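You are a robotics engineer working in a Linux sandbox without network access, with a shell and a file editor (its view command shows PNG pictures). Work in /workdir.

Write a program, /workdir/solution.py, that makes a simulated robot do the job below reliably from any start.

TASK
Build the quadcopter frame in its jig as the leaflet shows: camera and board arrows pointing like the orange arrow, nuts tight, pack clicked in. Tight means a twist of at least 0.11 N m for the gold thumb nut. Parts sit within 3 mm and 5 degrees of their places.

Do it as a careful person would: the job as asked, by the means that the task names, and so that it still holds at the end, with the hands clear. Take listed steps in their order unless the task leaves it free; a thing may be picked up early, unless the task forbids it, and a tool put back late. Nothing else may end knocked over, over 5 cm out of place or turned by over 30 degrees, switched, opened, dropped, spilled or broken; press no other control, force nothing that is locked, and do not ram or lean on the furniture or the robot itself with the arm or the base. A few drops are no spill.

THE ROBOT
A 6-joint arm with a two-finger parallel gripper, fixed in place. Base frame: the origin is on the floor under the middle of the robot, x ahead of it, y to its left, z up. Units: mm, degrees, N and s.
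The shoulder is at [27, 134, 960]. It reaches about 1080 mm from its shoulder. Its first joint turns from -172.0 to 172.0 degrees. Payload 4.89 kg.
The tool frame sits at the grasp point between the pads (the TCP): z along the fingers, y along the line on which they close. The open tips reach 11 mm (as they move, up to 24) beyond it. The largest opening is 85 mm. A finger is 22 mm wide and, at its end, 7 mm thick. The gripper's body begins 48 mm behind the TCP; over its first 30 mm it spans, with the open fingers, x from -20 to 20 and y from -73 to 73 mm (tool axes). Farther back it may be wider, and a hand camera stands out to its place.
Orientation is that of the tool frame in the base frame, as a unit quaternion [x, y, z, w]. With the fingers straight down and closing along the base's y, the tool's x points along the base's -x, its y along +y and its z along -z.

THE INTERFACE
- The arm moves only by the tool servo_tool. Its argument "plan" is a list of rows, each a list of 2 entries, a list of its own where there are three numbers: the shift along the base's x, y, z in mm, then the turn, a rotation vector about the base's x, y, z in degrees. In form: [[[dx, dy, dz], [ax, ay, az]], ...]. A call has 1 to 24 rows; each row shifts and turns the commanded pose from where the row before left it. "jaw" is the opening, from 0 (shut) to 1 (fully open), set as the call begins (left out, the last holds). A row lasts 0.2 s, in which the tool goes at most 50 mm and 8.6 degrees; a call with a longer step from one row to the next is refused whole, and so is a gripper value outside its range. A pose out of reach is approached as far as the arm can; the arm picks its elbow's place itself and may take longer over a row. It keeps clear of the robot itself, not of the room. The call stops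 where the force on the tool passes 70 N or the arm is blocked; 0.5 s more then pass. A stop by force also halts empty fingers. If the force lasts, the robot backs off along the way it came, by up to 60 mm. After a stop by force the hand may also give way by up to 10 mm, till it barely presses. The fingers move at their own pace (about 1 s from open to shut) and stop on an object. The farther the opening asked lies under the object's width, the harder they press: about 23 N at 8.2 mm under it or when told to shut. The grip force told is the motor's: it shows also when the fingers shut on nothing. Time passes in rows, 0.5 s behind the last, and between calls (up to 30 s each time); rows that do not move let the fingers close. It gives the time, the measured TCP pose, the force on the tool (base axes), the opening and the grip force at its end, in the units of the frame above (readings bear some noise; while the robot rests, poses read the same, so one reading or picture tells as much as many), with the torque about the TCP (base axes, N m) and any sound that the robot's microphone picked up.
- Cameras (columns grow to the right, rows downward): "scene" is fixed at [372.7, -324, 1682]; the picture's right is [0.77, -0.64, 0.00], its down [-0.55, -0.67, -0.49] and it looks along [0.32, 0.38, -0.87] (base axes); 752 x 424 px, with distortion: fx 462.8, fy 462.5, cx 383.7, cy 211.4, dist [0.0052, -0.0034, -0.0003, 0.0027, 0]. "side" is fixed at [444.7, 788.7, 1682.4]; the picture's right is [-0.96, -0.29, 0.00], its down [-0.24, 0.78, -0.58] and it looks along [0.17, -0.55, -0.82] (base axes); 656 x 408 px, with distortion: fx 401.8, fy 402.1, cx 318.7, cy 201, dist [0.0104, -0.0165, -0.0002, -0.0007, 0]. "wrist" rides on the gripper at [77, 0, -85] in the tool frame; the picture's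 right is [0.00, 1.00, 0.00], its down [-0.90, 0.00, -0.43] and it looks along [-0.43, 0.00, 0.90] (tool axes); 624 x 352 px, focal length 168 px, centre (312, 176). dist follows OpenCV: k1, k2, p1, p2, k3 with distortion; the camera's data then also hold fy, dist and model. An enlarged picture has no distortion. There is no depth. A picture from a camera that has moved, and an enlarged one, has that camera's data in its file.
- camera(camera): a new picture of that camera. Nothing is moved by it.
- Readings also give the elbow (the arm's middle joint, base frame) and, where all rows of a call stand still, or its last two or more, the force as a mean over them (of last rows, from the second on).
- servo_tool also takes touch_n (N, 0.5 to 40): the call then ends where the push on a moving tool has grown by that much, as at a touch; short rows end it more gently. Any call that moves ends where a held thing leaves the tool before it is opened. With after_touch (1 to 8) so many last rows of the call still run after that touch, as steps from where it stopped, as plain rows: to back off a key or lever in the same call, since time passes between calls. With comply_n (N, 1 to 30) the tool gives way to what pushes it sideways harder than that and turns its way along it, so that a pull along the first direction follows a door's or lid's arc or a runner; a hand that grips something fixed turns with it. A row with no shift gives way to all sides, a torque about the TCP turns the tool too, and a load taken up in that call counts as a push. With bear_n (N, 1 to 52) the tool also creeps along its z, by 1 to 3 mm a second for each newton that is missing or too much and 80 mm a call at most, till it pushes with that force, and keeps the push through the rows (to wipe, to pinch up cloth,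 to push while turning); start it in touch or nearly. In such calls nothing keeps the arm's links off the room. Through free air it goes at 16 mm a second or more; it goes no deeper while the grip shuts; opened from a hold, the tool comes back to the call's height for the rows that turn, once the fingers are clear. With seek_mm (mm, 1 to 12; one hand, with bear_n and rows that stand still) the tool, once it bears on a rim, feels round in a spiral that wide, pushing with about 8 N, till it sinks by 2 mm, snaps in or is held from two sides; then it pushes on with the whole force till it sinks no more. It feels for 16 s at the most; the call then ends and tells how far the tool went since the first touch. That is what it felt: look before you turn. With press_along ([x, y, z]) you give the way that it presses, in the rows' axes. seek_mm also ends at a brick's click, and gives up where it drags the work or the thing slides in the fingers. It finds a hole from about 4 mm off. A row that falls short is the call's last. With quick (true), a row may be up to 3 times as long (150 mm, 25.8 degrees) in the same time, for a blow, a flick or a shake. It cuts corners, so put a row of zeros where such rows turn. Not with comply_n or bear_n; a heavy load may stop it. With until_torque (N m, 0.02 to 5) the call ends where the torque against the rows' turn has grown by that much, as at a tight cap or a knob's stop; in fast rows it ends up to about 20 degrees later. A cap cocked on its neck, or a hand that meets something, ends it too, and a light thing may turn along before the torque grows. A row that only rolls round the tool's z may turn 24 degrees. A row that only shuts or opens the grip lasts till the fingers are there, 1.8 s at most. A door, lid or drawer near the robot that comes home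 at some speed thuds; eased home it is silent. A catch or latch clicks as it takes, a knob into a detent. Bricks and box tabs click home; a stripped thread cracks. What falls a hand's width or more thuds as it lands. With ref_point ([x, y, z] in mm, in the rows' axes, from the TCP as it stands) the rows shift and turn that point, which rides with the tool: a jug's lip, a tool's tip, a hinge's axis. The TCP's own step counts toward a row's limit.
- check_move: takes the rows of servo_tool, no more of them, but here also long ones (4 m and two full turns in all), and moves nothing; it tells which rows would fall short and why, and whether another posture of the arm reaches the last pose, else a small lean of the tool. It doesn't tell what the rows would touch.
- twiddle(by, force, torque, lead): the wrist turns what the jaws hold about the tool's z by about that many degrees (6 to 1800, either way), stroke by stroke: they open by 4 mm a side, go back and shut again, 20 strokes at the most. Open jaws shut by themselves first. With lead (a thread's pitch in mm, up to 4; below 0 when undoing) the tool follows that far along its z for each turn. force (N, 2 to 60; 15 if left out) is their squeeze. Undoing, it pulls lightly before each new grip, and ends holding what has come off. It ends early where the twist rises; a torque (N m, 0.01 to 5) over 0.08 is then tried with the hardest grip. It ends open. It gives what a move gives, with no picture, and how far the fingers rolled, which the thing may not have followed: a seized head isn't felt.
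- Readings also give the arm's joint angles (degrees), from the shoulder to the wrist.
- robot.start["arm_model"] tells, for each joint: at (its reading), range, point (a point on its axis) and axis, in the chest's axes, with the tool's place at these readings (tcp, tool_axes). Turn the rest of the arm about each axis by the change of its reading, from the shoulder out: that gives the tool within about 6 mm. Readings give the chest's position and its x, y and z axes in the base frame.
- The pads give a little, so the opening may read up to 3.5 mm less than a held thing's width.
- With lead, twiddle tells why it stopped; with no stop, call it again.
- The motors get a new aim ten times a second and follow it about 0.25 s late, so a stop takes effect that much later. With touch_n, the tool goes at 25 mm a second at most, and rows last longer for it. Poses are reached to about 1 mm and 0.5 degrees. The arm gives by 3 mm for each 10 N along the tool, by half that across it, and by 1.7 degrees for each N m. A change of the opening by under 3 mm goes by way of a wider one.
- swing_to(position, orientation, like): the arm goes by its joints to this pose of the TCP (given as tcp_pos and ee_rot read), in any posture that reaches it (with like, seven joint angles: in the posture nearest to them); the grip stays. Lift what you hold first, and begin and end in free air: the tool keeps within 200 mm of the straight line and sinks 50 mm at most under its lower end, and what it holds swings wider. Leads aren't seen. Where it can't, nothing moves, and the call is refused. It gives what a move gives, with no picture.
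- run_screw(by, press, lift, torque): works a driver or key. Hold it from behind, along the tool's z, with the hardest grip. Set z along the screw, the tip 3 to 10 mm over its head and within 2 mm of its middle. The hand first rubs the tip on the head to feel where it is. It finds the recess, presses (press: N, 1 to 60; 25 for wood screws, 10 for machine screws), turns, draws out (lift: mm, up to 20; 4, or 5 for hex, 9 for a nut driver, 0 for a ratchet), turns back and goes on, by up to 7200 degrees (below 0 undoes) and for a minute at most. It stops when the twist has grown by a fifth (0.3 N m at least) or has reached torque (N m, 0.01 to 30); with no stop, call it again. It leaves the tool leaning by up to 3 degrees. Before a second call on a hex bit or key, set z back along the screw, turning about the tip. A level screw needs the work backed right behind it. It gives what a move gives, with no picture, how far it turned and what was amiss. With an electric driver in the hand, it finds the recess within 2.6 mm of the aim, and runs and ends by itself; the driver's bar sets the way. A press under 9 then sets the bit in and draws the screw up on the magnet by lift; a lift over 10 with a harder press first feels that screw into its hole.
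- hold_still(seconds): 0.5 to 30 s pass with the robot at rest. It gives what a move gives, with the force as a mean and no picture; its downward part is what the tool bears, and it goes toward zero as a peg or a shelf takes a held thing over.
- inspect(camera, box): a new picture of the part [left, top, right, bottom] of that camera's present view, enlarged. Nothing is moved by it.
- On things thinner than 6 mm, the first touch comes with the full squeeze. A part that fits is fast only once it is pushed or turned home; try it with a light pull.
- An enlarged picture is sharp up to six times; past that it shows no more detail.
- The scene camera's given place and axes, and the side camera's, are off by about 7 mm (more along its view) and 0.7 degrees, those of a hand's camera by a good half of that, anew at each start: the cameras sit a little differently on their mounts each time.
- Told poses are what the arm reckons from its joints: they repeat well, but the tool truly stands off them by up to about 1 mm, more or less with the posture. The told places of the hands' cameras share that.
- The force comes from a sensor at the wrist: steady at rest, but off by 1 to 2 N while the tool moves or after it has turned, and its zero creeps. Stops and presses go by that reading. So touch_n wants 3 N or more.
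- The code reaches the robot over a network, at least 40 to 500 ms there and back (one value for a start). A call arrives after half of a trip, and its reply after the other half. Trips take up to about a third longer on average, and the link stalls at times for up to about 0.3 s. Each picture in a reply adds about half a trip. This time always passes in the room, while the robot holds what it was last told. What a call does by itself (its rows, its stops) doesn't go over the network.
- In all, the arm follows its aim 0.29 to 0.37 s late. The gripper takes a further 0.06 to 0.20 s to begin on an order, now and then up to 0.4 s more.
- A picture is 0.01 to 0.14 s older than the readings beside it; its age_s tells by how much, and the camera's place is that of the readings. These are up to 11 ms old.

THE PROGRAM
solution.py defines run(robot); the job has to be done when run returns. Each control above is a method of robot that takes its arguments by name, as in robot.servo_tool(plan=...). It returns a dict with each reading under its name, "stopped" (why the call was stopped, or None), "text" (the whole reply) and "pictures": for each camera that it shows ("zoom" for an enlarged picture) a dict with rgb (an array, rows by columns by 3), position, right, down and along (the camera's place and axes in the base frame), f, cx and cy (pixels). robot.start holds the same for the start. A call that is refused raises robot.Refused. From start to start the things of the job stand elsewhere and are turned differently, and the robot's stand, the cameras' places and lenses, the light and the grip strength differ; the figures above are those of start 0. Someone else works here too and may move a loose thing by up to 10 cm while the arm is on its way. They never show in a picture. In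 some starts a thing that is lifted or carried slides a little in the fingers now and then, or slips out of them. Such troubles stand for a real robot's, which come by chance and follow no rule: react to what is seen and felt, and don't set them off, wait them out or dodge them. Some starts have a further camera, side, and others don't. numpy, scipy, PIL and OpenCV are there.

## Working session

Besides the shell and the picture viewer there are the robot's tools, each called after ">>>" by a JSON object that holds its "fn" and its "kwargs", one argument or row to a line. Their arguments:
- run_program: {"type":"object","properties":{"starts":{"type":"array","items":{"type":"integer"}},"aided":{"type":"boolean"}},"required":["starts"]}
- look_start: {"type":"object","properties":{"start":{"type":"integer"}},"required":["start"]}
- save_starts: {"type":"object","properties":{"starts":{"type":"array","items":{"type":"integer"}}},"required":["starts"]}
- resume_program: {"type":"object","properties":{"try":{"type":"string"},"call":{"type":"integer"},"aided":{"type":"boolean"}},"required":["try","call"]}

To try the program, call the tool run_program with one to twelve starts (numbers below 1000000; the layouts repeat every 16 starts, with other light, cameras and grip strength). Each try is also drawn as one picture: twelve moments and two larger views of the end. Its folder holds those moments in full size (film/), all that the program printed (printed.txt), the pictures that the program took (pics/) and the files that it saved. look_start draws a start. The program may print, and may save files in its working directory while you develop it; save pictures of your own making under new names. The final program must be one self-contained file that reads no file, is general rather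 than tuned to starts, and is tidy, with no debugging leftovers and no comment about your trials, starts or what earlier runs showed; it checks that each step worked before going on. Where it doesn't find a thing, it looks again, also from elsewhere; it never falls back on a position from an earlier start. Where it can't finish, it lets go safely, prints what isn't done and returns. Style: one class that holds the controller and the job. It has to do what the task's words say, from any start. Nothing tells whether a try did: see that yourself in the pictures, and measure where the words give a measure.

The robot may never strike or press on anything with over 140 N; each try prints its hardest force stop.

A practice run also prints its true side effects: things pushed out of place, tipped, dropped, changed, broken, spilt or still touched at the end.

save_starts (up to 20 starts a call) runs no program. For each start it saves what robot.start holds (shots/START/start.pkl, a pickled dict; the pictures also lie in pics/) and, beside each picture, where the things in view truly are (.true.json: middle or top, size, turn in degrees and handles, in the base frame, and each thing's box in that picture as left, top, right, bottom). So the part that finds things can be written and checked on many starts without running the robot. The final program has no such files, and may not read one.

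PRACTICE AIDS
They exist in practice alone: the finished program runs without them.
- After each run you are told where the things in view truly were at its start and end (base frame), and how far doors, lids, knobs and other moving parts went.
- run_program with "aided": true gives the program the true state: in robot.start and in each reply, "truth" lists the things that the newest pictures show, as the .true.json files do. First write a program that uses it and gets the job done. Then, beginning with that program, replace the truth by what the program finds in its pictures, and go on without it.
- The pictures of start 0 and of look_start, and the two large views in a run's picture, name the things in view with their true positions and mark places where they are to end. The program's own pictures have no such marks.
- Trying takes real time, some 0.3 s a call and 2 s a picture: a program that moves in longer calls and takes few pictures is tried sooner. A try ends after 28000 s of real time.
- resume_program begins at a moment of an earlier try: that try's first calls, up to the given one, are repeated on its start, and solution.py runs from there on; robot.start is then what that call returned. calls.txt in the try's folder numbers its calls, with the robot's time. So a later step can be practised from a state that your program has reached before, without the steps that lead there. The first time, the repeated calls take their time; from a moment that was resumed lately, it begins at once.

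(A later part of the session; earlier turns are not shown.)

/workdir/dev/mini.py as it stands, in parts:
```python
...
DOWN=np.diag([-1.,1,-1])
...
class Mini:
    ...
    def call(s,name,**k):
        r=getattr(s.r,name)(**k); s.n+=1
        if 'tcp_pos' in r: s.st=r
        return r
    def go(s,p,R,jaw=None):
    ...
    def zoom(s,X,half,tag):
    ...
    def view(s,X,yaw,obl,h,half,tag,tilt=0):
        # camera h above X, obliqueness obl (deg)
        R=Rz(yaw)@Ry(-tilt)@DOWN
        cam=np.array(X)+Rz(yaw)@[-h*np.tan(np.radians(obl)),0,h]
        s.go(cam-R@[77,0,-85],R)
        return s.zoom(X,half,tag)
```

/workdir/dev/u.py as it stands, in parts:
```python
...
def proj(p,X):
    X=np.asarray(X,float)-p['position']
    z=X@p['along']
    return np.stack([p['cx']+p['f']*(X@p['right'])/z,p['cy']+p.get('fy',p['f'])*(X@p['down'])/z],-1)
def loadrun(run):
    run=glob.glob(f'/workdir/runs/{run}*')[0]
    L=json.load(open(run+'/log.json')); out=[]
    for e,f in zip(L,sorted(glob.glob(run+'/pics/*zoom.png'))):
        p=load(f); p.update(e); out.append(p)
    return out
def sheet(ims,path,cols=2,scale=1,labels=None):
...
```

View /tmp/v_jig.png

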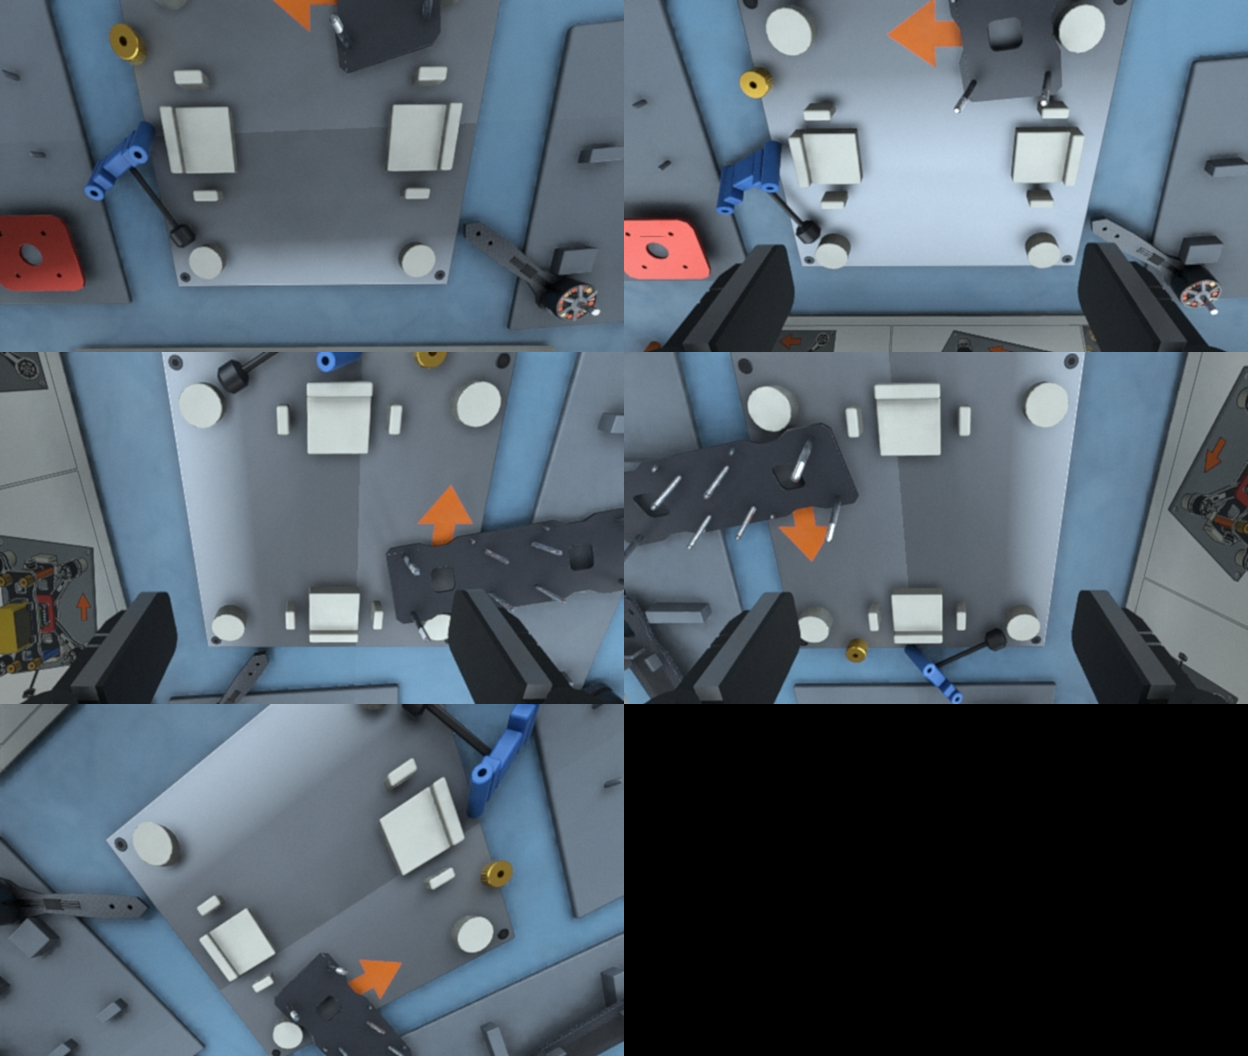

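View /tmp/v_bottom.png

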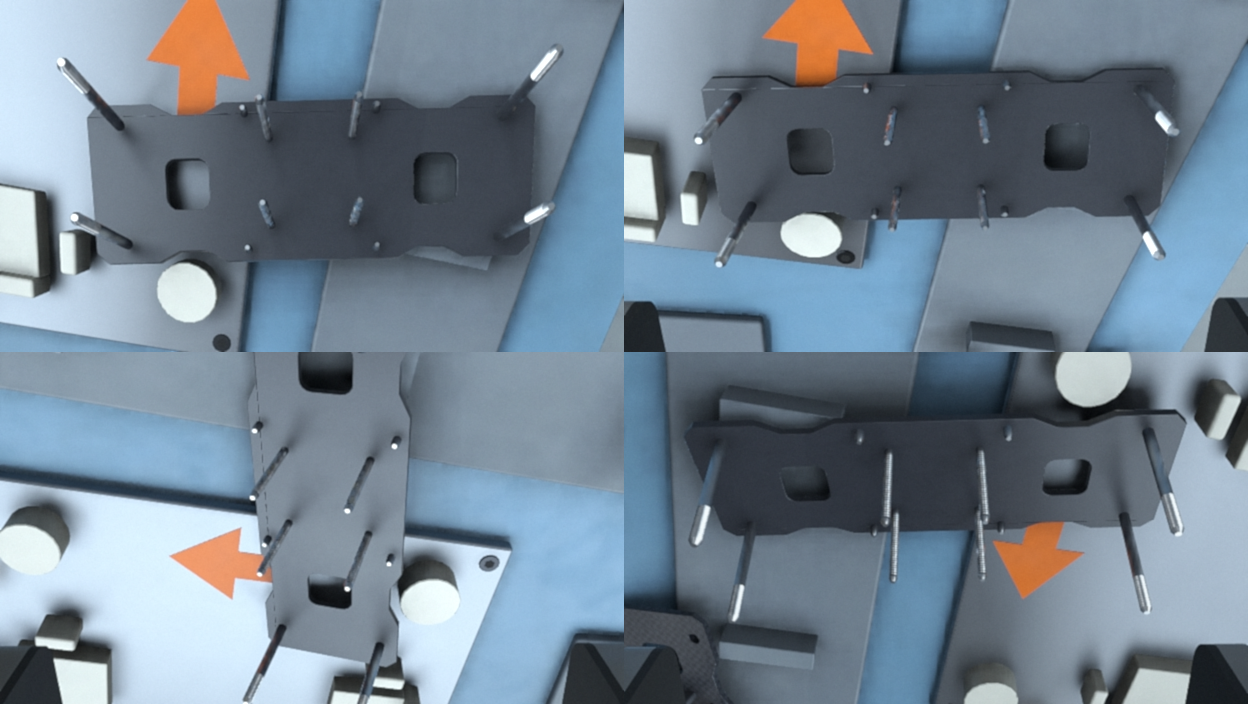

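View /tmp/v_arm.png

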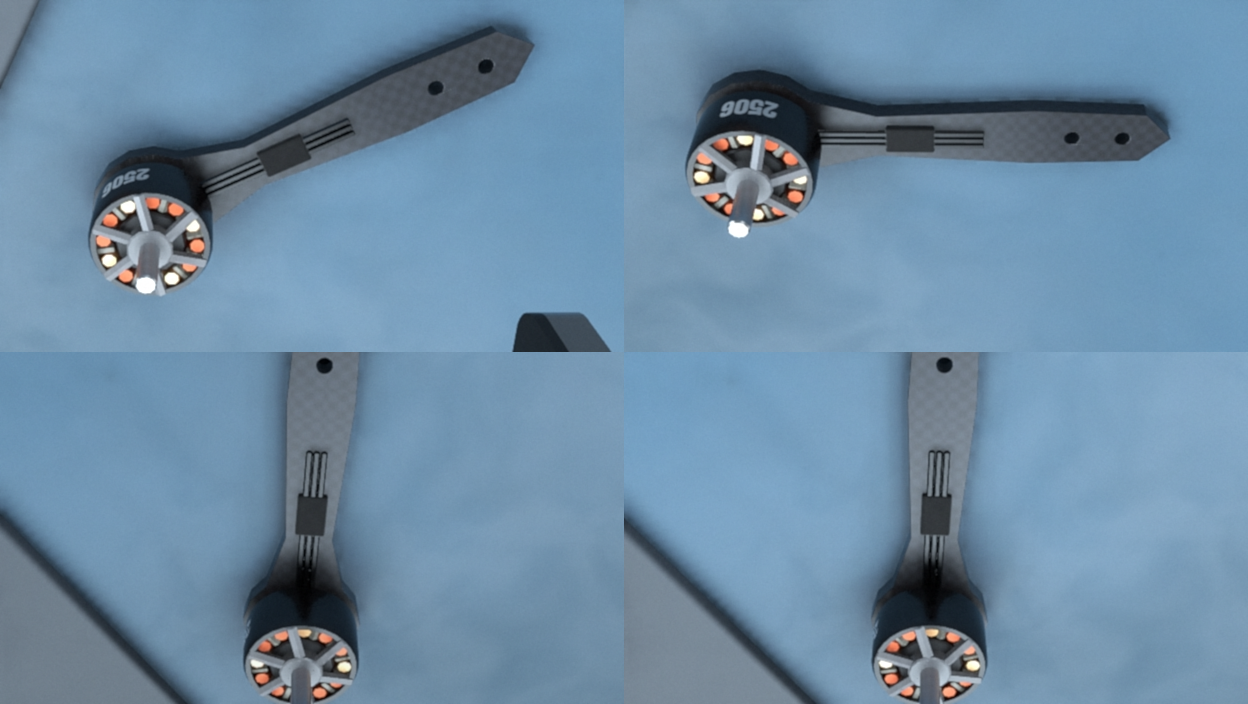

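View /tmp/v_clip.png

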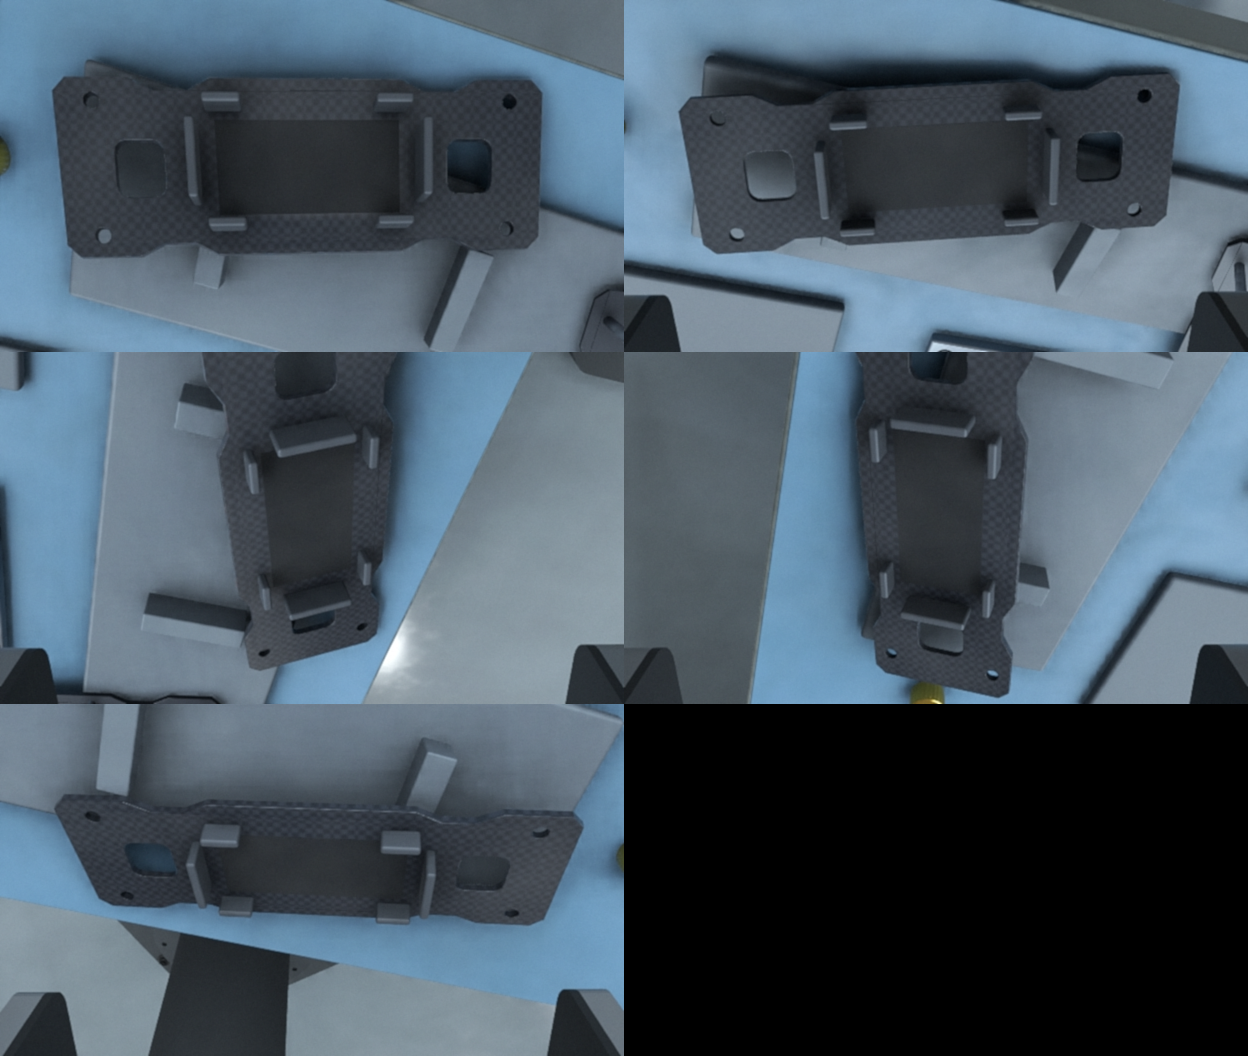

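View /tmp/v_aerial.png

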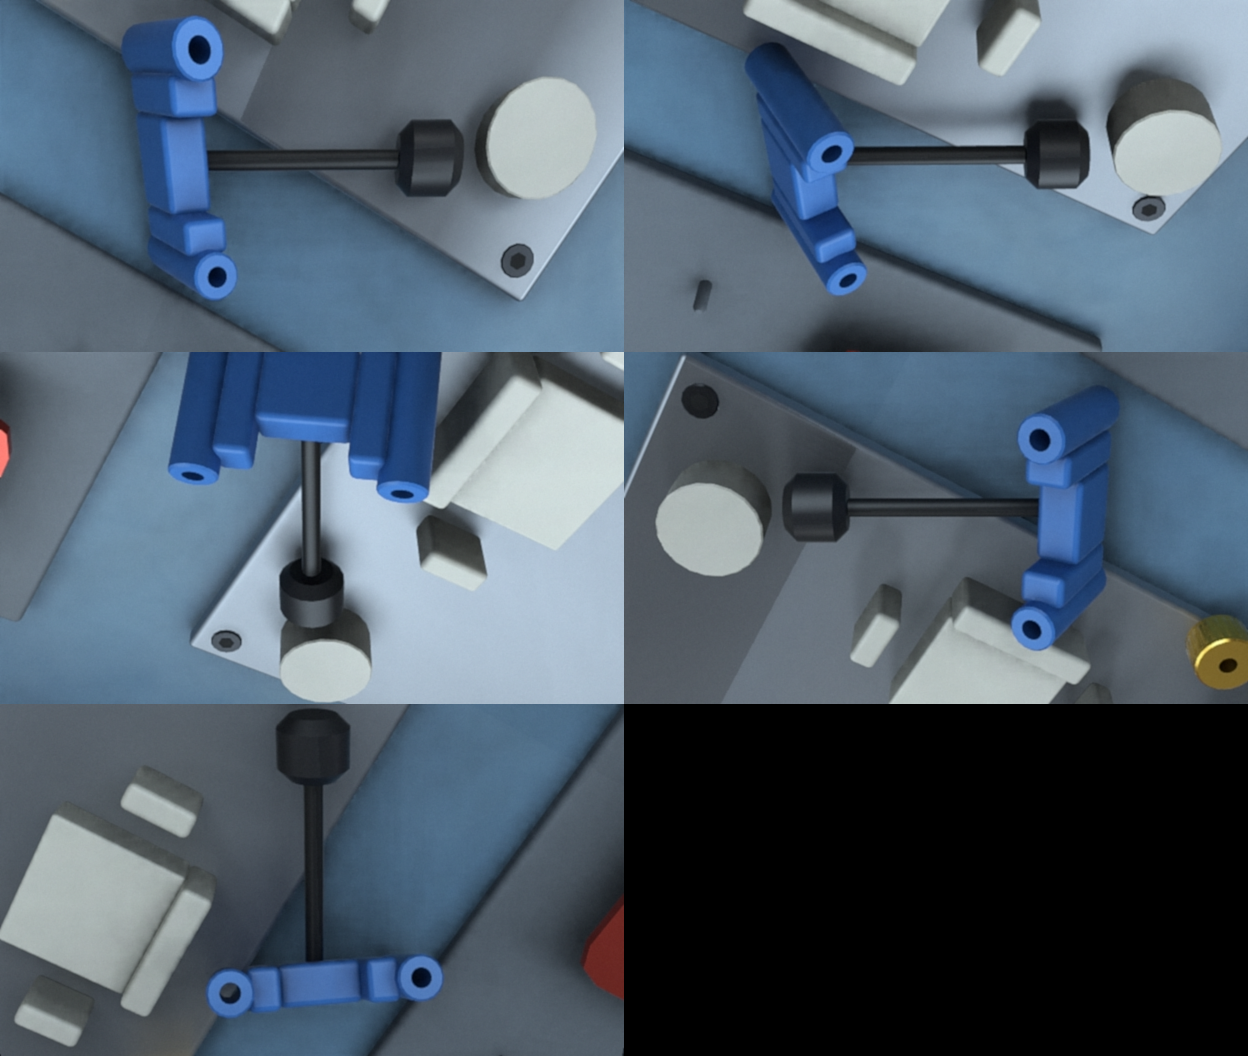

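```bash
cd /workdir; cat > /tmp/a.py <<'E'
import sys; sys.path.insert(0,'dev')
from u import *
P=loadrun('007')
L=[p for p in P if p['tag'] in('red','blue','green','purple','nut')]
sheet([L[i]['rgb'] for i in (0,1,3,4,6,7,9,10,12,13)],'/tmp/v.png')
E
python3 /tmp/a.py
cat > solution.py <<'E'
import sys; sys.path.insert(0,'/workdir/dev')
from mini import *
def run(robot):
    m=Mini(robot); t0=time.time()
    X=[660,-228,760]
    for yaw,obl in [(-25,0),(-25,45),(65,45),(155,45),(-115,50),(100,10)]:
        m.view(X,yaw,obl,130,22,'cam',tilt=max(0,obl-25))
    X=[760,-390,755]
    for yaw,obl in [(0,0),(0,45),(90,45),(-60,45)]:
        m.view(X,yaw,obl,170,45,'pack',tilt=max(0,obl-25))
    X=[869,-342,747]
    for yaw,obl in [(0,25),(0,45)]:
        m.view(X,yaw,obl,130,10,'nut',tilt=max(10,obl-25))
    # noise test
    X=[860,100,755]
    m.view(X,0,25,170,60,'n')
    for k in range(3):
        m.call('hold_still',seconds=0.5); m.zoom(X,60,'n'); print(m.st['tcp_pos'],m.st['ee_rot'])
    for k in range(6):
        m.call('servo_tool',plan=[[[0,0.3,0],[0,0,0]],[[0,0,0],[0,0,0]],[[0,0,0],[0,0,0]]]); m.zoom(X,60,'n'); print(m.st['tcp_pos'],m.st['ee_rot'])
    for k in range(3):
        m.call('servo_tool',plan=[[[0,0,-20],[0,0,0]]]);m.call('servo_tool',plan=[[[0,0,20],[0,0,0]]]); m.zoom(X,60,'n'); print(m.st['tcp_pos'],m.st['ee_rot'])
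    for jaw in (1,.8,.6,.4,.2,0):
        m.call('servo_tool',plan=[[[0,0,0],[0,0,0]]]*8,jaw=jaw); print(m.st['gripper_width'])
        R=Ro.from_quat(m.st['ee_rot']).as_matrix()
        m.zoom(np.array(m.st['tcp_pos'])+R@[0,0,0],35,'jaw')
E
```

```text
(no output)
```

View /tmp/v.png

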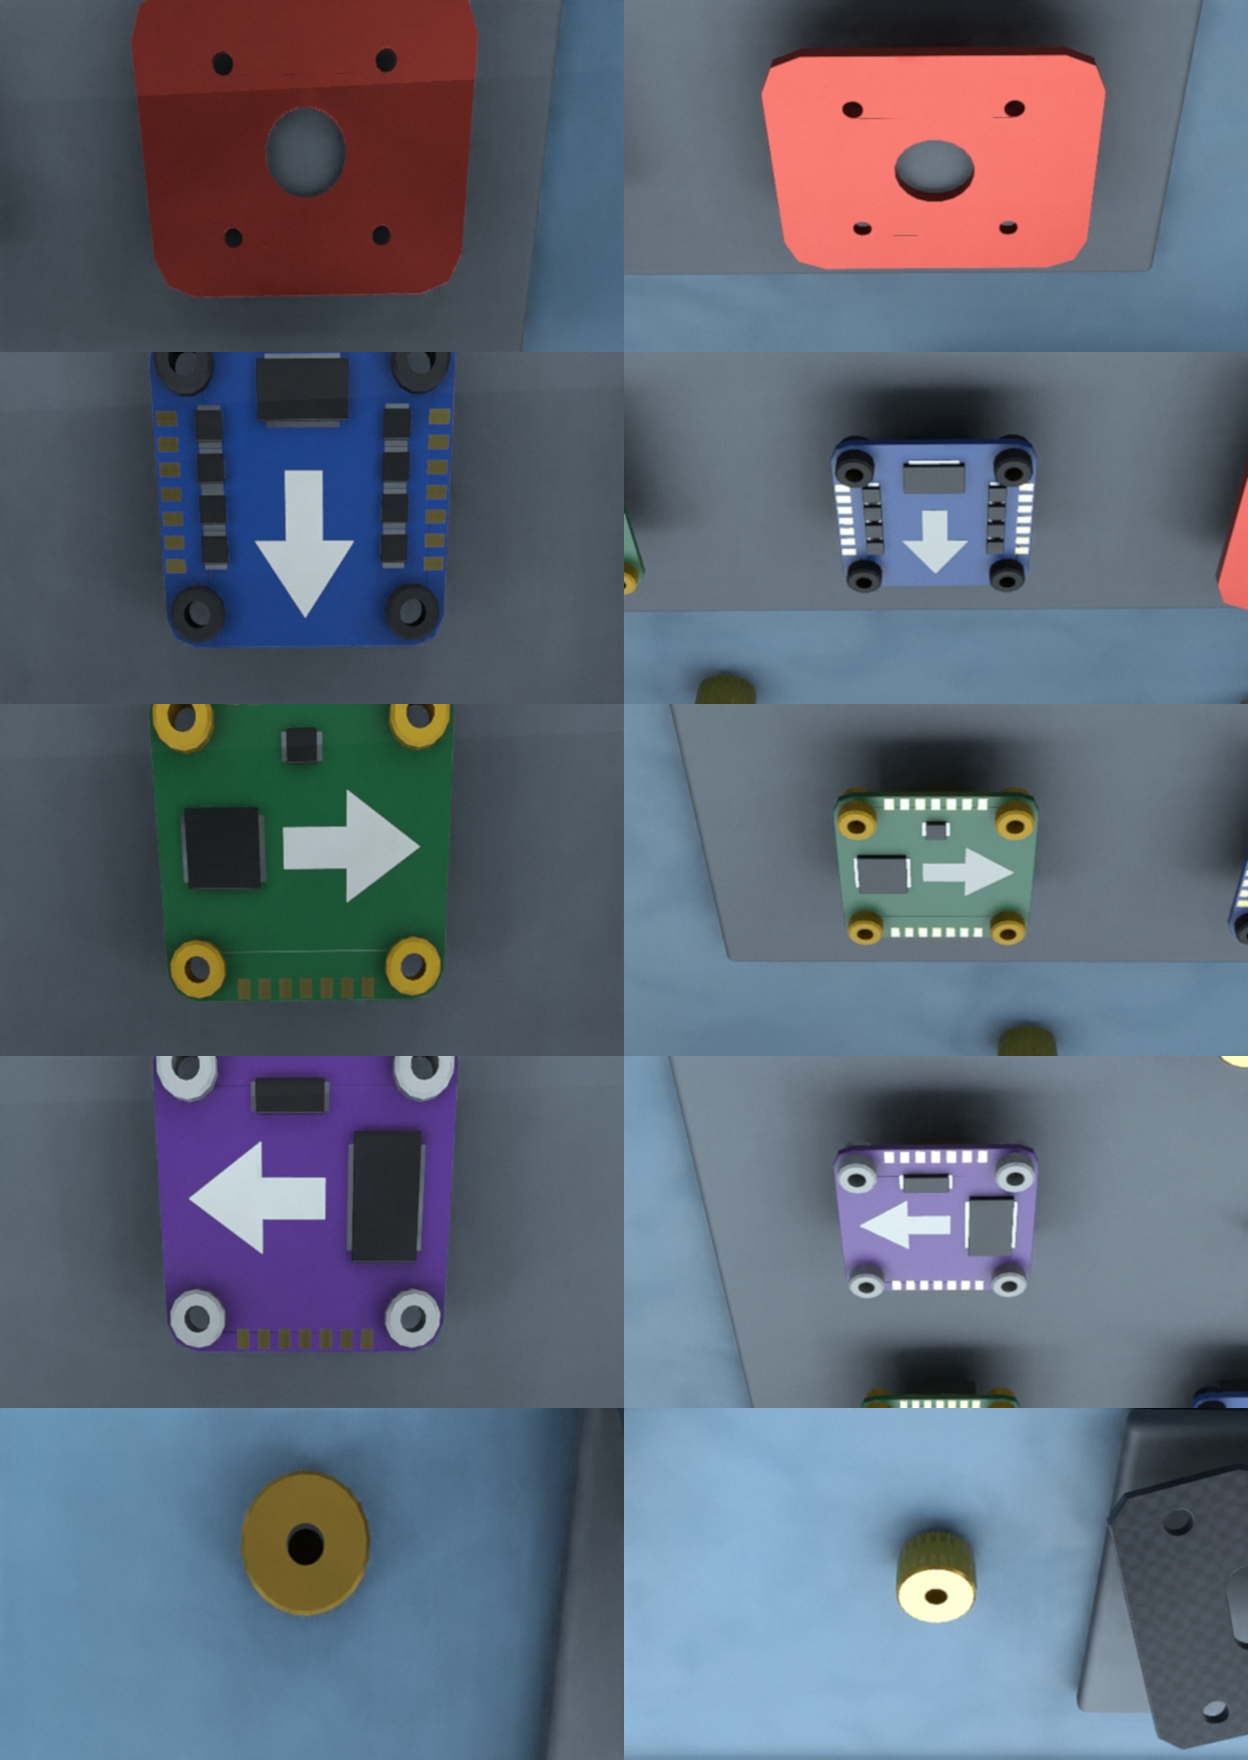

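>>> {"fn": "run_program", "kwargs": {
  "starts": [4]
}}

```text
start 4: the program ran to its end; ended at 92 s after 67 calls; force stops 0; side effects: none; picture: runs/008_start4/film.png
truly, at the start (base frame, mm): studded bottom plate middle [664.0, 260.0, 781.0], turned -92.0 degrees; motor arm middle [907.0, 603.0, 759.0], turned 171.0 degrees; motor arm middle [860.0, 435.0, 769.0], turned -171.0 degrees; motor arm middle [876.0, 115.0, 771.0], turned -36.0 degrees; motor arm middle [747.0, 352.0, 764.0], turned -87.0 degrees; red clamp plate middle [915.0, -102.0, 759.0], turned -90.0 degrees; blue speed controller middle [915.0, -195.0, 759.0], turned 0.0 degrees; green flight controller middle [915.0, -278.0, 759.0], turned 90.0 degrees; purple video board middle [835.0, -278.0, 759.0], turned -90.0 degrees; orange camera mount middle [660.0, -228.0, 756.0], turned 155.0 degrees; blue aerial mount middle [650.0, -405.0, 749.0], turned 81.0 degrees; clip plate middle [698.0, 52.0, 760.0], turned -10.0 degrees; gold thumb nut middle [869.0, -342.0, 747.0], turned 6.0 degrees; gold thumb nut middle [651.0, -116.0, 745.0], turned -73.0 degrees; gold thumb nut middle [688.0, -132.0, 745.0], turned -10.0 degrees; gold thumb nut middle [792.0, 115.0, 751.0], turned -114.0 degrees
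truly, at the end (base frame, mm): studded bottom plate middle [664.0, 260.0, 781.0], turned -92.0 degrees; motor arm middle [907.0, 603.0, 759.0], turned 171.0 degrees; motor arm middle [860.0, 435.0, 769.0], turned -171.0 degrees; motor arm middle [876.0, 115.0, 771.0], turned -36.0 degrees; motor arm middle [747.0, 352.0, 764.0], turned -87.0 degrees; red clamp plate middle [915.0, -102.0, 759.0], turned -90.0 degrees; blue speed controller middle [915.0, -195.0, 759.0], turned 0.0 degrees; green flight controller middle [915.0, -278.0, 759.0], turned 90.0 degrees; purple video board middle [835.0, -278.0, 759.0], turned -90.0 degrees; orange camera mount middle [660.0, -228.0, 756.0], turned 155.0 degrees; blue aerial mount middle [650.0, -405.0, 749.0], turned 81.0 degrees; clip plate middle [698.0, 52.0, 760.0], turned -10.0 degrees; gold thumb nut middle [869.0, -342.0, 747.0], turned 6.0 degrees; gold thumb nut middle [651.0, -116.0, 745.0], turned -73.0 degrees; gold thumb nut middle [688.0, -132.0, 745.0], turned -10.0 degrees; gold thumb nut middle [792.0, 115.0, 751.0], turned -114.0 degrees
[856.9, 100.3, 839.5] [0.001, 1.0, 0.001, -0.003]
[856.9, 100.3, 839.5] [0.001, 1.0, 0.001, -0.003]
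[856.9, 100.3, 839.5] [0.001, 1.0, 0.001, -0.003]
[856.9, 100.3, 839.5] [0.001, 1.0, 0.001, -0.003]
[856.9, 100.3, 839.5] [0.001, 1.0, 0.001, -0.003]
[856.9, 100.3, 839.5] [0.001, 1.0, 0.001, -0.003]
[857.4, 101.2, 839.7] [0.001, 1.0, 0.001, -0.003]
[857.4, 101.2, 839.7] [0.001, 1.0, 0.001, -0.003]
[856.8, 101.7, 839.3] [0.001, 1.0, 0.001, -0.003]
[856.8, 101.8, 839.6] [0.001, 1.0, 0.001, -0.003]
[857.2, 101.6, 839.6] [0.001, 1.0, 0.001, -0.003]
[856.7, 101.6, 839.4] [0.001, 1.0, 0.001, -0.003]
85.2
68.4
51.2
34.4
17.2
0.0
```

```bash
cd /workdir; cat > /tmp/a.py <<'E'
import sys; sys.path.insert(0,'dev')
from u import *
P=loadrun('008')
sheet([p['rgb'] for p in P if p['tag'] in('cam','pack','nut')],'/tmp/v.png',cols=3,scale=.85)
sheet([p['rgb'] for p in P if p['tag'] in('jaw',)],'/tmp/v2.png',cols=3,scale=.7)
N=[p for p in P if p['tag']=='n']
g0=cv2.cvtColor(N[0]['rgb'],cv2.COLOR_RGB2GRAY)
pts=cv2.goodFeaturesToTrack(g0[:220],80,.02,8)
for p in N:
    g=cv2.cvtColor(p['rgb'],cv2.COLOR_RGB2GRAY)
    q,_,_=cv2.calcOpticalFlowPyrLK(g0,g,pts,None)
    d=np.median((q-pts)[:,0],0)-[p['cx']-N[0]['cx'],p['cy']-N[0]['cy']]
    X=np.array([860,100,755.]);e=proj(p,X)-proj(N[0],X)-[p['cx']-N[0]['cx'],p['cy']-N[0]['cy']]
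    print(p['tcp'],p['position'],p['right'],p['along'],p['f'],p['cx'],p['cy'],(d*187/p['f']).round(2),(e*187/p['f']).round(2))
E
python3 /tmp/a.py
```

```text
[856.9, 100.3, 839.4] [779.8 100.3 924.6] [0.0024 1.     0.0022] [ 0.4262  0.001  -0.9046] 549.6 313.3 176.8 [0. 0.] [0. 0.]
[856.9, 100.3, 839.5] [779.8 100.2 924.7] [0.0022 1.     0.0022] [ 0.4263  0.0011 -0.9046] 550.1 313.5 177.0 [ 0.05 -0.18] [ 0.08 -0.06]
[856.9, 100.3, 839.5] [779.8 100.2 924.7] [0.0022 1.     0.0022] [ 0.4263  0.0011 -0.9046] 550.1 313.5 177.0 [ 0.04 -0.2 ] [ 0.08 -0.06]
[856.9, 100.3, 839.5] [779.8 100.2 924.7] [0.0022 1.     0.0022] [ 0.4263  0.0011 -0.9046] 550.1 313.5 177.0 [ 0.   -0.25] [ 0.08 -0.06]
[856.9, 100.3, 839.5] [779.8 100.2 924.7] [0.0022 1.     0.0022] [ 0.4263  0.0011 -0.9046] 550.1 313.5 177.0 [ 0.03 -0.26] [ 0.08 -0.06]
[856.9, 100.3, 839.5] [779.8 100.2 924.7] [0.0022 1.     0.0022] [ 0.4263  0.0011 -0.9046] 550.1 313.5 177.0 [ 0.07 -0.12] [ 0.08 -0.06]
[856.9, 100.3, 839.5] [779.8 100.2 924.7] [0.0022 1.     0.0022] [ 0.4263  0.0011 -0.9046] 550.1 313.5 177.0 [ 0.08 -0.12] [ 0.08 -0.06]
[857.4, 101.2, 839.7] [780.7 100.9 924.7] [0.0019 1.     0.0022] [ 0.4262  0.0012 -0.9046] 550.1 316.1 178.6 [-0.72 -0.74] [-0.64 -0.85]
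[857.4, 101.2, 839.7] [780.7 100.9 924.7] [0.0019 1.     0.0022] [ 0.4262  0.0012 -0.9046] 550.1 316.1 178.6 [-0.74 -0.77] [-0.64 -0.85]
[856.8, 101.7, 839.3] [779.9 101.5 924.8] [0.0017 1.     0.0023] [ 0.4265  0.0014 -0.9045] 549.6 317.4 176.5 [-1.45  0.11] [-1.27 -0.23]
[856.8, 101.8, 839.6] [779.8 101.5 924.8] [0.0017 1.     0.0023] [ 0.4267  0.0014 -0.9044] 550.5 317.9 176.8 [-1.39  0.02] [-1.27 -0.18]
[857.2, 101.6, 839.6] [780.2 101.4 924.8] [0.0017 1.     0.0023] [ 0.4266  0.0014 -0.9045] 550.0 317.2 178.0 [-1.32 -0.26] [-1.17 -0.52]
[856.7, 101.6, 839.4] [779.8 101.4 924.6] [0.0017 1.     0.0023] [ 0.4267  0.0014 -0.9044] 550.1 317.1 176.3 [-1.29  0.2 ] [-1.17 -0.08]
```

View /tmp/v.png

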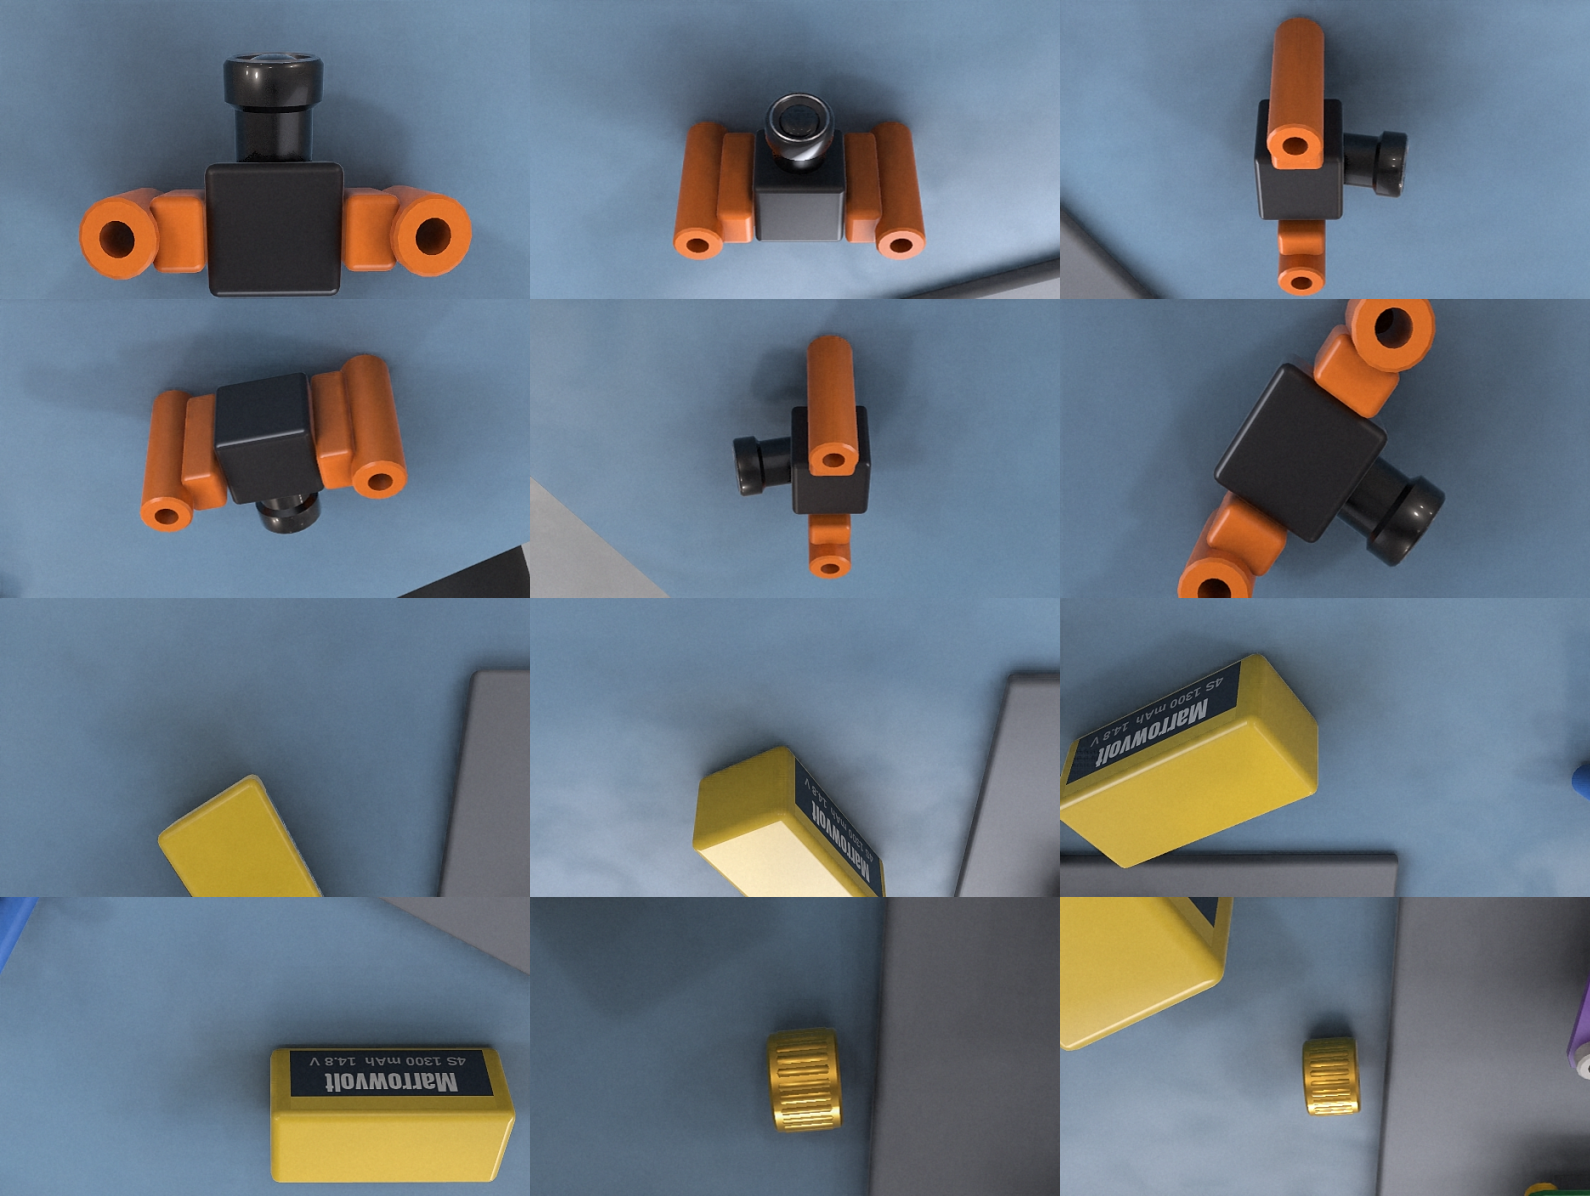

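View /tmp/v2.png

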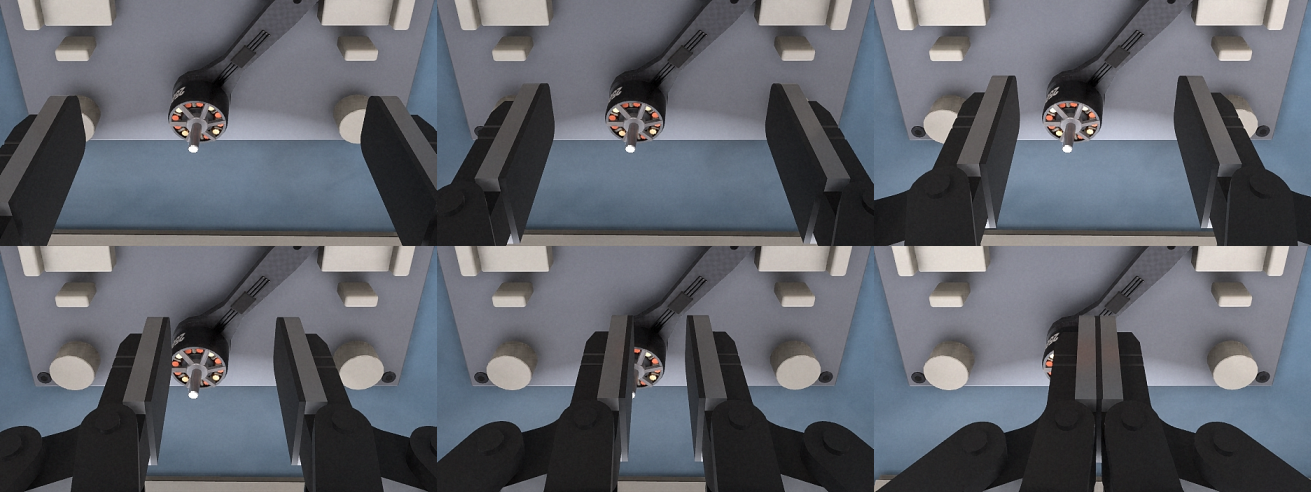

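```bash
cd /workdir; cat > solution.py <<'E'
import sys; sys.path.insert(0,'/workdir/dev')
from mini import *
def run(robot):
    m=Mini(robot); t0=time.time()
    m.go([760,150,860],DOWN)
    cmd=np.array(m.st['tcp_pos']); L=[]
    Z=[[0,0,0],[0,0,0]]
    def step(tag,d,rot=(0,0,0),n=1,z=0,**k):
        nonlocal cmd
        m.call('servo_tool',plan=[[[x/n for x in d],[x/n for x in rot]]]*n+[Z]*z,**k); cmd=cmd+d
        print(tag,np.round(d,1),rot,'err',(np.array(m.st['tcp_pos'])-cmd).round(1),m.st['ee_rot'],m.st['joint angles'],m.st['contact_force'],m.st['time_s'])
    for k in range(3): step('zero',[0,0,0])
    for k in range(10): step('x',[.2,0,0])
    for k in range(10): step('x',[-.2,0,0])
    for k in range(8): step('y',[0,.5,0])
    for k in range(8): step('z',[0,0,-1])
    for k in range(6): step('zz',[0,0,20*(-1)**k],n=4)
    for k in range(4): step('xx',[40*(-1)**k,0,0],n=2,z=3)
    for k in range(4): step('yy',[0,40*(-1)**k,0],n=2,z=3)
    for k in range(6): step('r',[0,0,0],(0,0,.2))
    for k in range(4): step('r',[0,0,0],(0,.2,0))
    for k in range(4): step('touch',[0,0,-5*(-1)**k],n=5,touch_n=4)
    print(m.st['text'])
    print(m.call('check_move',plan=[[[400,0,0],[0,0,0]]])['text'])
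    print(time.time()-t0)
E
cat > /tmp/a.py <<'E'
import sys; sys.path.insert(0,'dev')
from u import *
from scipy.spatial.transform import Rotation as Ro
M=np.array([[0,1,0],[-.9026,0,-.4305],[-.4305,0,.9026]]).T
for r in ('007','008'):
  for p in loadrun(r)[:24:2]:
    C=np.array([p['right'],p['down'],p['along']]).T
    R=C@M.T
    print((p['position']-R@[77,0,-85]-p['tcp']).round(2),(Ro.from_matrix(R)*Ro.from_quat(p['q']).inv()).as_rotvec(degrees=True).round(2),p['j'])
E
python3 /tmp/a.py
```

```text
[-0.54  0.33 -0.05] [-0.05 -0.04  0.19] [1.1, 46.1, 0.0, 61.4, 107.5, 90.0, 1.2]
[-0.25  0.47 -0.52] [-0.08 -0.    0.07] [-1.2, 35.2, 0.0, 80.6, 115.6, 90.1, -91.4]
[-0.58 -0.17 -0.57] [ 0.03 -0.01  0.19] [4.8, 28.9, 0.0, 90.8, 119.6, 90.1, -145.2]
[-0.92  0.43 -0.32] [-0.04 -0.05  0.16] [-8.2, 20.0, 0.0, 102.9, 118.2, 75.9, -108.9]
[-0.43 -0.36 -0.07] [-0.13 -0.08  0.21] [12.3, 23.0, 0.0, 100.6, 123.4, 100.1, 92.4]
[-0.53  0.27 -0.55] [-0.12 -0.    0.05] [31.4, 56.5, 0.0, 50.8, 120.4, 82.7, -27.8]
[-0.26  0.08 -0.35] [-0.1  -0.06  0.06] [38.6, 80.3, 0.0, 1.2, 85.9, 99.1, 66.4]
[-0.17 -0.06 -0.15] [-0.04 -0.01  0.07] [30.4, 75.7, 0.0, 5.3, 75.6, 103.9, 111.0]
[-0.83  0.62 -0.13] [-0.08 -0.07  0.08] [16.4, 49.9, 0.0, 58.6, 112.8, 75.5, -72.9]
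[ 0.11  0.72 -0.23] [-0.07 -0.03  0.12] [-23.4, -2.9, 0.0, 140.9, 150.0, 81.2, -37.7]
[-0.1  0.1  0.1] [-0.11 -0.11  0.21] [-0.7, 8.6, 0.0, 125.7, 138.6, 104.3, 73.6]
[-0.11 -0.09 -0.15] [-0.09  0.03  0.07] [-11.9, 44.3, 0.0, 72.6, 116.7, 90.0, 48.1]
[-0.39 -0.37 -0.42] [-0.03 -0.08 -0.03] [-32.0, 42.3, 0.0, 83.0, 125.5, 90.2, -6.8]
[-0.14 -0.09 -0.29] [ 0.   -0.05 -0.07] [-42.8, 31.9, 0.0, 97.0, 122.4, 71.0, -109.0]
[-0.51 -0.48 -0.33] [ 0.05 -0.01  0.03] [-19.1, 35.3, 0.0, 91.8, 124.3, 115.1, 97.1]
[-0.55 -0.36 -0.04] [-0.01 -0.13 -0.05] [-35.5, 62.0, 0.0, 39.5, 101.4, 90.2, -35.7]
[-0.54  0.17 -0.15] [-0.06 -0.14 -0.11] [-46.4, 66.0, 0.0, 25.2, 76.2, 76.5, -138.0]
[-0.19 -0.4   0.13] [-0.01 -0.1  -0.09] [-32.0, 64.3, 0.0, 42.6, 115.3, 85.0, -31.7]
[-0.51  0.   -0.16] [ 0.01 -0.07 -0.02] [-2.5, 50.8, 0.0, 61.1, 111.6, 89.9, -2.4]
[-0.49 -0.07 -0.16] [ 0.01 -0.08 -0.01] [-2.5, 50.8, 0.0, 61.1, 111.6, 89.9, -2.4]
[-0.49 -0.07 -0.16] [ 0.01 -0.08 -0.01] [-2.5, 50.8, 0.0, 61.1, 111.6, 89.9, -2.4]
[-0.49 -0.07 -0.16] [ 0.01 -0.08 -0.01] [-2.5, 50.8, 0.0, 61.1, 111.6, 89.9, -2.4]
[-0.11 -0.25 -0.36] [ 0.01 -0.07  0.01] [-2.4, 50.9, 0.0, 60.9, 111.5, 89.9, -2.4]
[-0.36 -0.23 -0.12] [ 0.02 -0.1   0.02] [-2.4, 50.8, 0.0, 61.1, 111.6, 89.9, -2.3]
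```

>>> {"fn": "run_program", "kwargs": {
  "starts": [0]
}}

```text
start 0: the program ran to its end; ended at 81 s after 69 calls; force stops 0; side effects: none; picture: runs/009_start0/film.png
truly, at the start (base frame, mm): studded bottom plate middle [626.0, 174.0, 776.0], turned 11.0 degrees; motor arm middle [786.0, 463.0, 775.0], turned -171.0 degrees; motor arm middle [749.0, 640.0, 759.0], turned -31.0 degrees; motor arm middle [555.0, 306.0, 772.0], turned 167.0 degrees; motor arm middle [830.0, 310.0, 765.0], turned 57.0 degrees; red clamp plate middle [815.0, -52.0, 759.0], turned -90.0 degrees; blue speed controller middle [815.0, -145.0, 759.0], turned 0.0 degrees; green flight controller middle [815.0, -228.0, 759.0], turned 90.0 degrees; purple video board middle [735.0, -228.0, 759.0], turned -90.0 degrees; orange camera mount middle [967.0, -111.0, 756.0], turned 82.0 degrees; blue aerial mount middle [780.0, 44.0, 753.0], turned -146.0 degrees; clip plate middle [536.0, 16.0, 762.0], turned -75.0 degrees; gold thumb nut middle [691.0, -171.0, 751.0], turned 156.0 degrees; gold thumb nut middle [696.0, 45.0, 751.0], turned -105.0 degrees; gold thumb nut middle [562.0, -100.0, 745.0], turned -161.0 degrees; gold thumb nut middle [899.0, -203.0, 745.0], turned -71.0 degrees
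truly, at the end (base frame, mm): studded bottom plate middle [626.0, 174.0, 776.0], turned 11.0 degrees; motor arm middle [786.0, 463.0, 775.0], turned -171.0 degrees; motor arm middle [749.0, 640.0, 759.0], turned -31.0 degrees; motor arm middle [555.0, 306.0, 772.0], turned 167.0 degrees; motor arm middle [830.0, 310.0, 765.0], turned 57.0 degrees; red clamp plate middle [815.0, -52.0, 759.0], turned -90.0 degrees; blue speed controller middle [815.0, -145.0, 759.0], turned 0.0 degrees; green flight controller middle [815.0, -228.0, 759.0], turned 90.0 degrees; purple video board middle [735.0, -228.0, 759.0], turned -90.0 degrees; orange camera mount middle [967.0, -111.0, 756.0], turned 82.0 degrees; blue aerial mount middle [780.0, 44.0, 753.0], turned -146.0 degrees; clip plate middle [536.0, 16.0, 762.0], turned -75.0 degrees; gold thumb nut middle [691.0, -171.0, 751.0], turned 156.0 degrees; gold thumb nut middle [696.0, 45.0, 751.0], turned -105.0 degrees; gold thumb nut middle [562.0, -100.0, 745.0], turned -161.0 degrees; gold thumb nut middle [899.0, -203.0, 745.0], turned -71.0 degrees
 0.0, 81.6, 120.2, 90.0, 1.7] [-0.2, 0.5, -0.2] 64.3
r [0 0 0] (0, 0, 0.2) err [-0.2  0.   0.2] [0.0, 1.0, 0.0, 0.0] [1.6, 38.7, 0.0, 81.5, 120.2, 90.0, 1.7] [-0.1, 0.4, 0.2] 65.3
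r [0 0 0] (0, 0, 0.2) err [-0.2  0.   0.2] [-0.004, 1.0, 0.0, 0.0] [1.6, 38.7, 0.0, 81.5, 120.2, 90.0, 1.2] [-0.1, 0.3, 0.2] 66.3
r [0 0 0] (0, 0, 0.2) err [-0.2  0.   0.2] [-0.004, 1.0, 0.0, 0.0] [1.6, 38.7, 0.0, 81.6, 120.2, 90.0, 1.2] [-0.1, 0.3, -0.1] 67.3
r [0 0 0] (0, 0, 0.2) err [-0.2  0.   0.2] [-0.004, 1.0, 0.0, 0.0] [1.6, 38.7, 0.0, 81.5, 120.2, 90.0, 1.2] [-0.2, 0.3, 0.1] 68.2
r [0 0 0] (0, 0, 0.2) err [-0.2  0.   0.2] [-0.009, 1.0, 0.0, 0.0] [1.6, 38.7, 0.0, 81.5, 120.2, 90.0, 0.7] [0.2, 0.4, 0.2] 69.2
r [0 0 0] (0, 0, 0.2) err [-0.2  0.   0.2] [-0.009, 1.0, 0.0, 0.0] [1.6, 38.7, 0.0, 81.5, 120.2, 90.0, 0.7] [-0.4, 0.1, 0.2] 70.2
r [0 0 0] (0, 0.2, 0) err [-0.2  0.   0.2] [-0.009, 1.0, 0.0, 0.0] [1.6, 38.7, 0.0, 81.5, 120.2, 90.0, 0.7] [-0.4, 0.0, 0.0] 71.1
r [0 0 0] (0, 0.2, 0) err [-0.2  0.   0.2] [-0.009, 1.0, 0.0, 0.0] [1.6, 38.7, 0.0, 81.5, 120.2, 90.0, 0.7] [0.0, 0.3, 0.1] 72.1
r [0 0 0] (0, 0.2, 0) err [-0.2  0.   0.1] [-0.009, 1.0, 0.0, -0.006] [1.7, 39.0, 0.0, 80.8, 119.1, 90.0, 0.7] [-0.4, 0.2, -0.1] 73.1
r [0 0 0] (0, 0.2, 0) err [-0.1  0.   0.2] [-0.009, 1.0, 0.0, -0.006] [1.7, 39.0, 0.0, 80.8, 119.1, 90.0, 0.7] [-0.1, 0.5, -0.1] 74.0
touch [ 0  0 -5] (0, 0, 0) err [0.2 0.1 0.3] [-0.009, 1.0, 0.0, -0.006] [1.7, 39.3, 0.0, 81.0, 119.7, 90.0, 0.7] [0.0, 0.0, 0.2] 75.8
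touch [0 0 5] (0, 0, 0) err [ 0.2  0.  -0.2] [-0.009, 1.0, 0.0, -0.006] [1.7, 39.0, 0.0, 80.8, 119.2, 90.0, 0.7] [-0.1, 0.3, -0.8] 77.6
touch [ 0  0 -5] (0, 0, 0) err [ 0.2 -0.1  0.4] [-0.009, 1.0, 0.0, -0.006] [1.7, 39.3, 0.0, 81.0, 119.7, 90.0, 0.7] [0.1, 0.3, 0.2] 79.3
touch [0 0 5] (0, 0, 0) err [0.  0.1 0.1] [-0.009, 1.0, 0.0, -0.006] [1.7, 39.0, 0.0, 80.8, 119.1, 90.0, 0.7] [0.2, -0.5, -0.9] 81.1
time_s: 81.1
tcp_pos: [760.4, 154.3, 852.0]
ee_rot: [-0.009, 1.0, 0.0, -0.006]
contact_force: [0.2, -0.5, -0.9]
wrist_torque: [0.11, 0.04, 0.0]
gripper_width: 85.2
gripper_force: 0.1
joint angles: [1.7, 39.0, 0.0, 80.8, 119.1, 90.0, 0.7]
elbow: [327.2, 14.8, 1290.1]
joints allow a turn about the tool's z of: [170.0, -170.0]
chest position: [0.1, -0.0, 960.2]
chest axes: [[1.0, 0.0, 0.0], [0.0, 1.0, 0.0], [0.0, 0.0, 1.0]]
would fall short: row 1 (row 1: joint 3 at its end (1 is at the shoulder); short by 201.0 mm and 0.0 degrees; no clear posture reaches the last pose from here)
61.35792112350464
```

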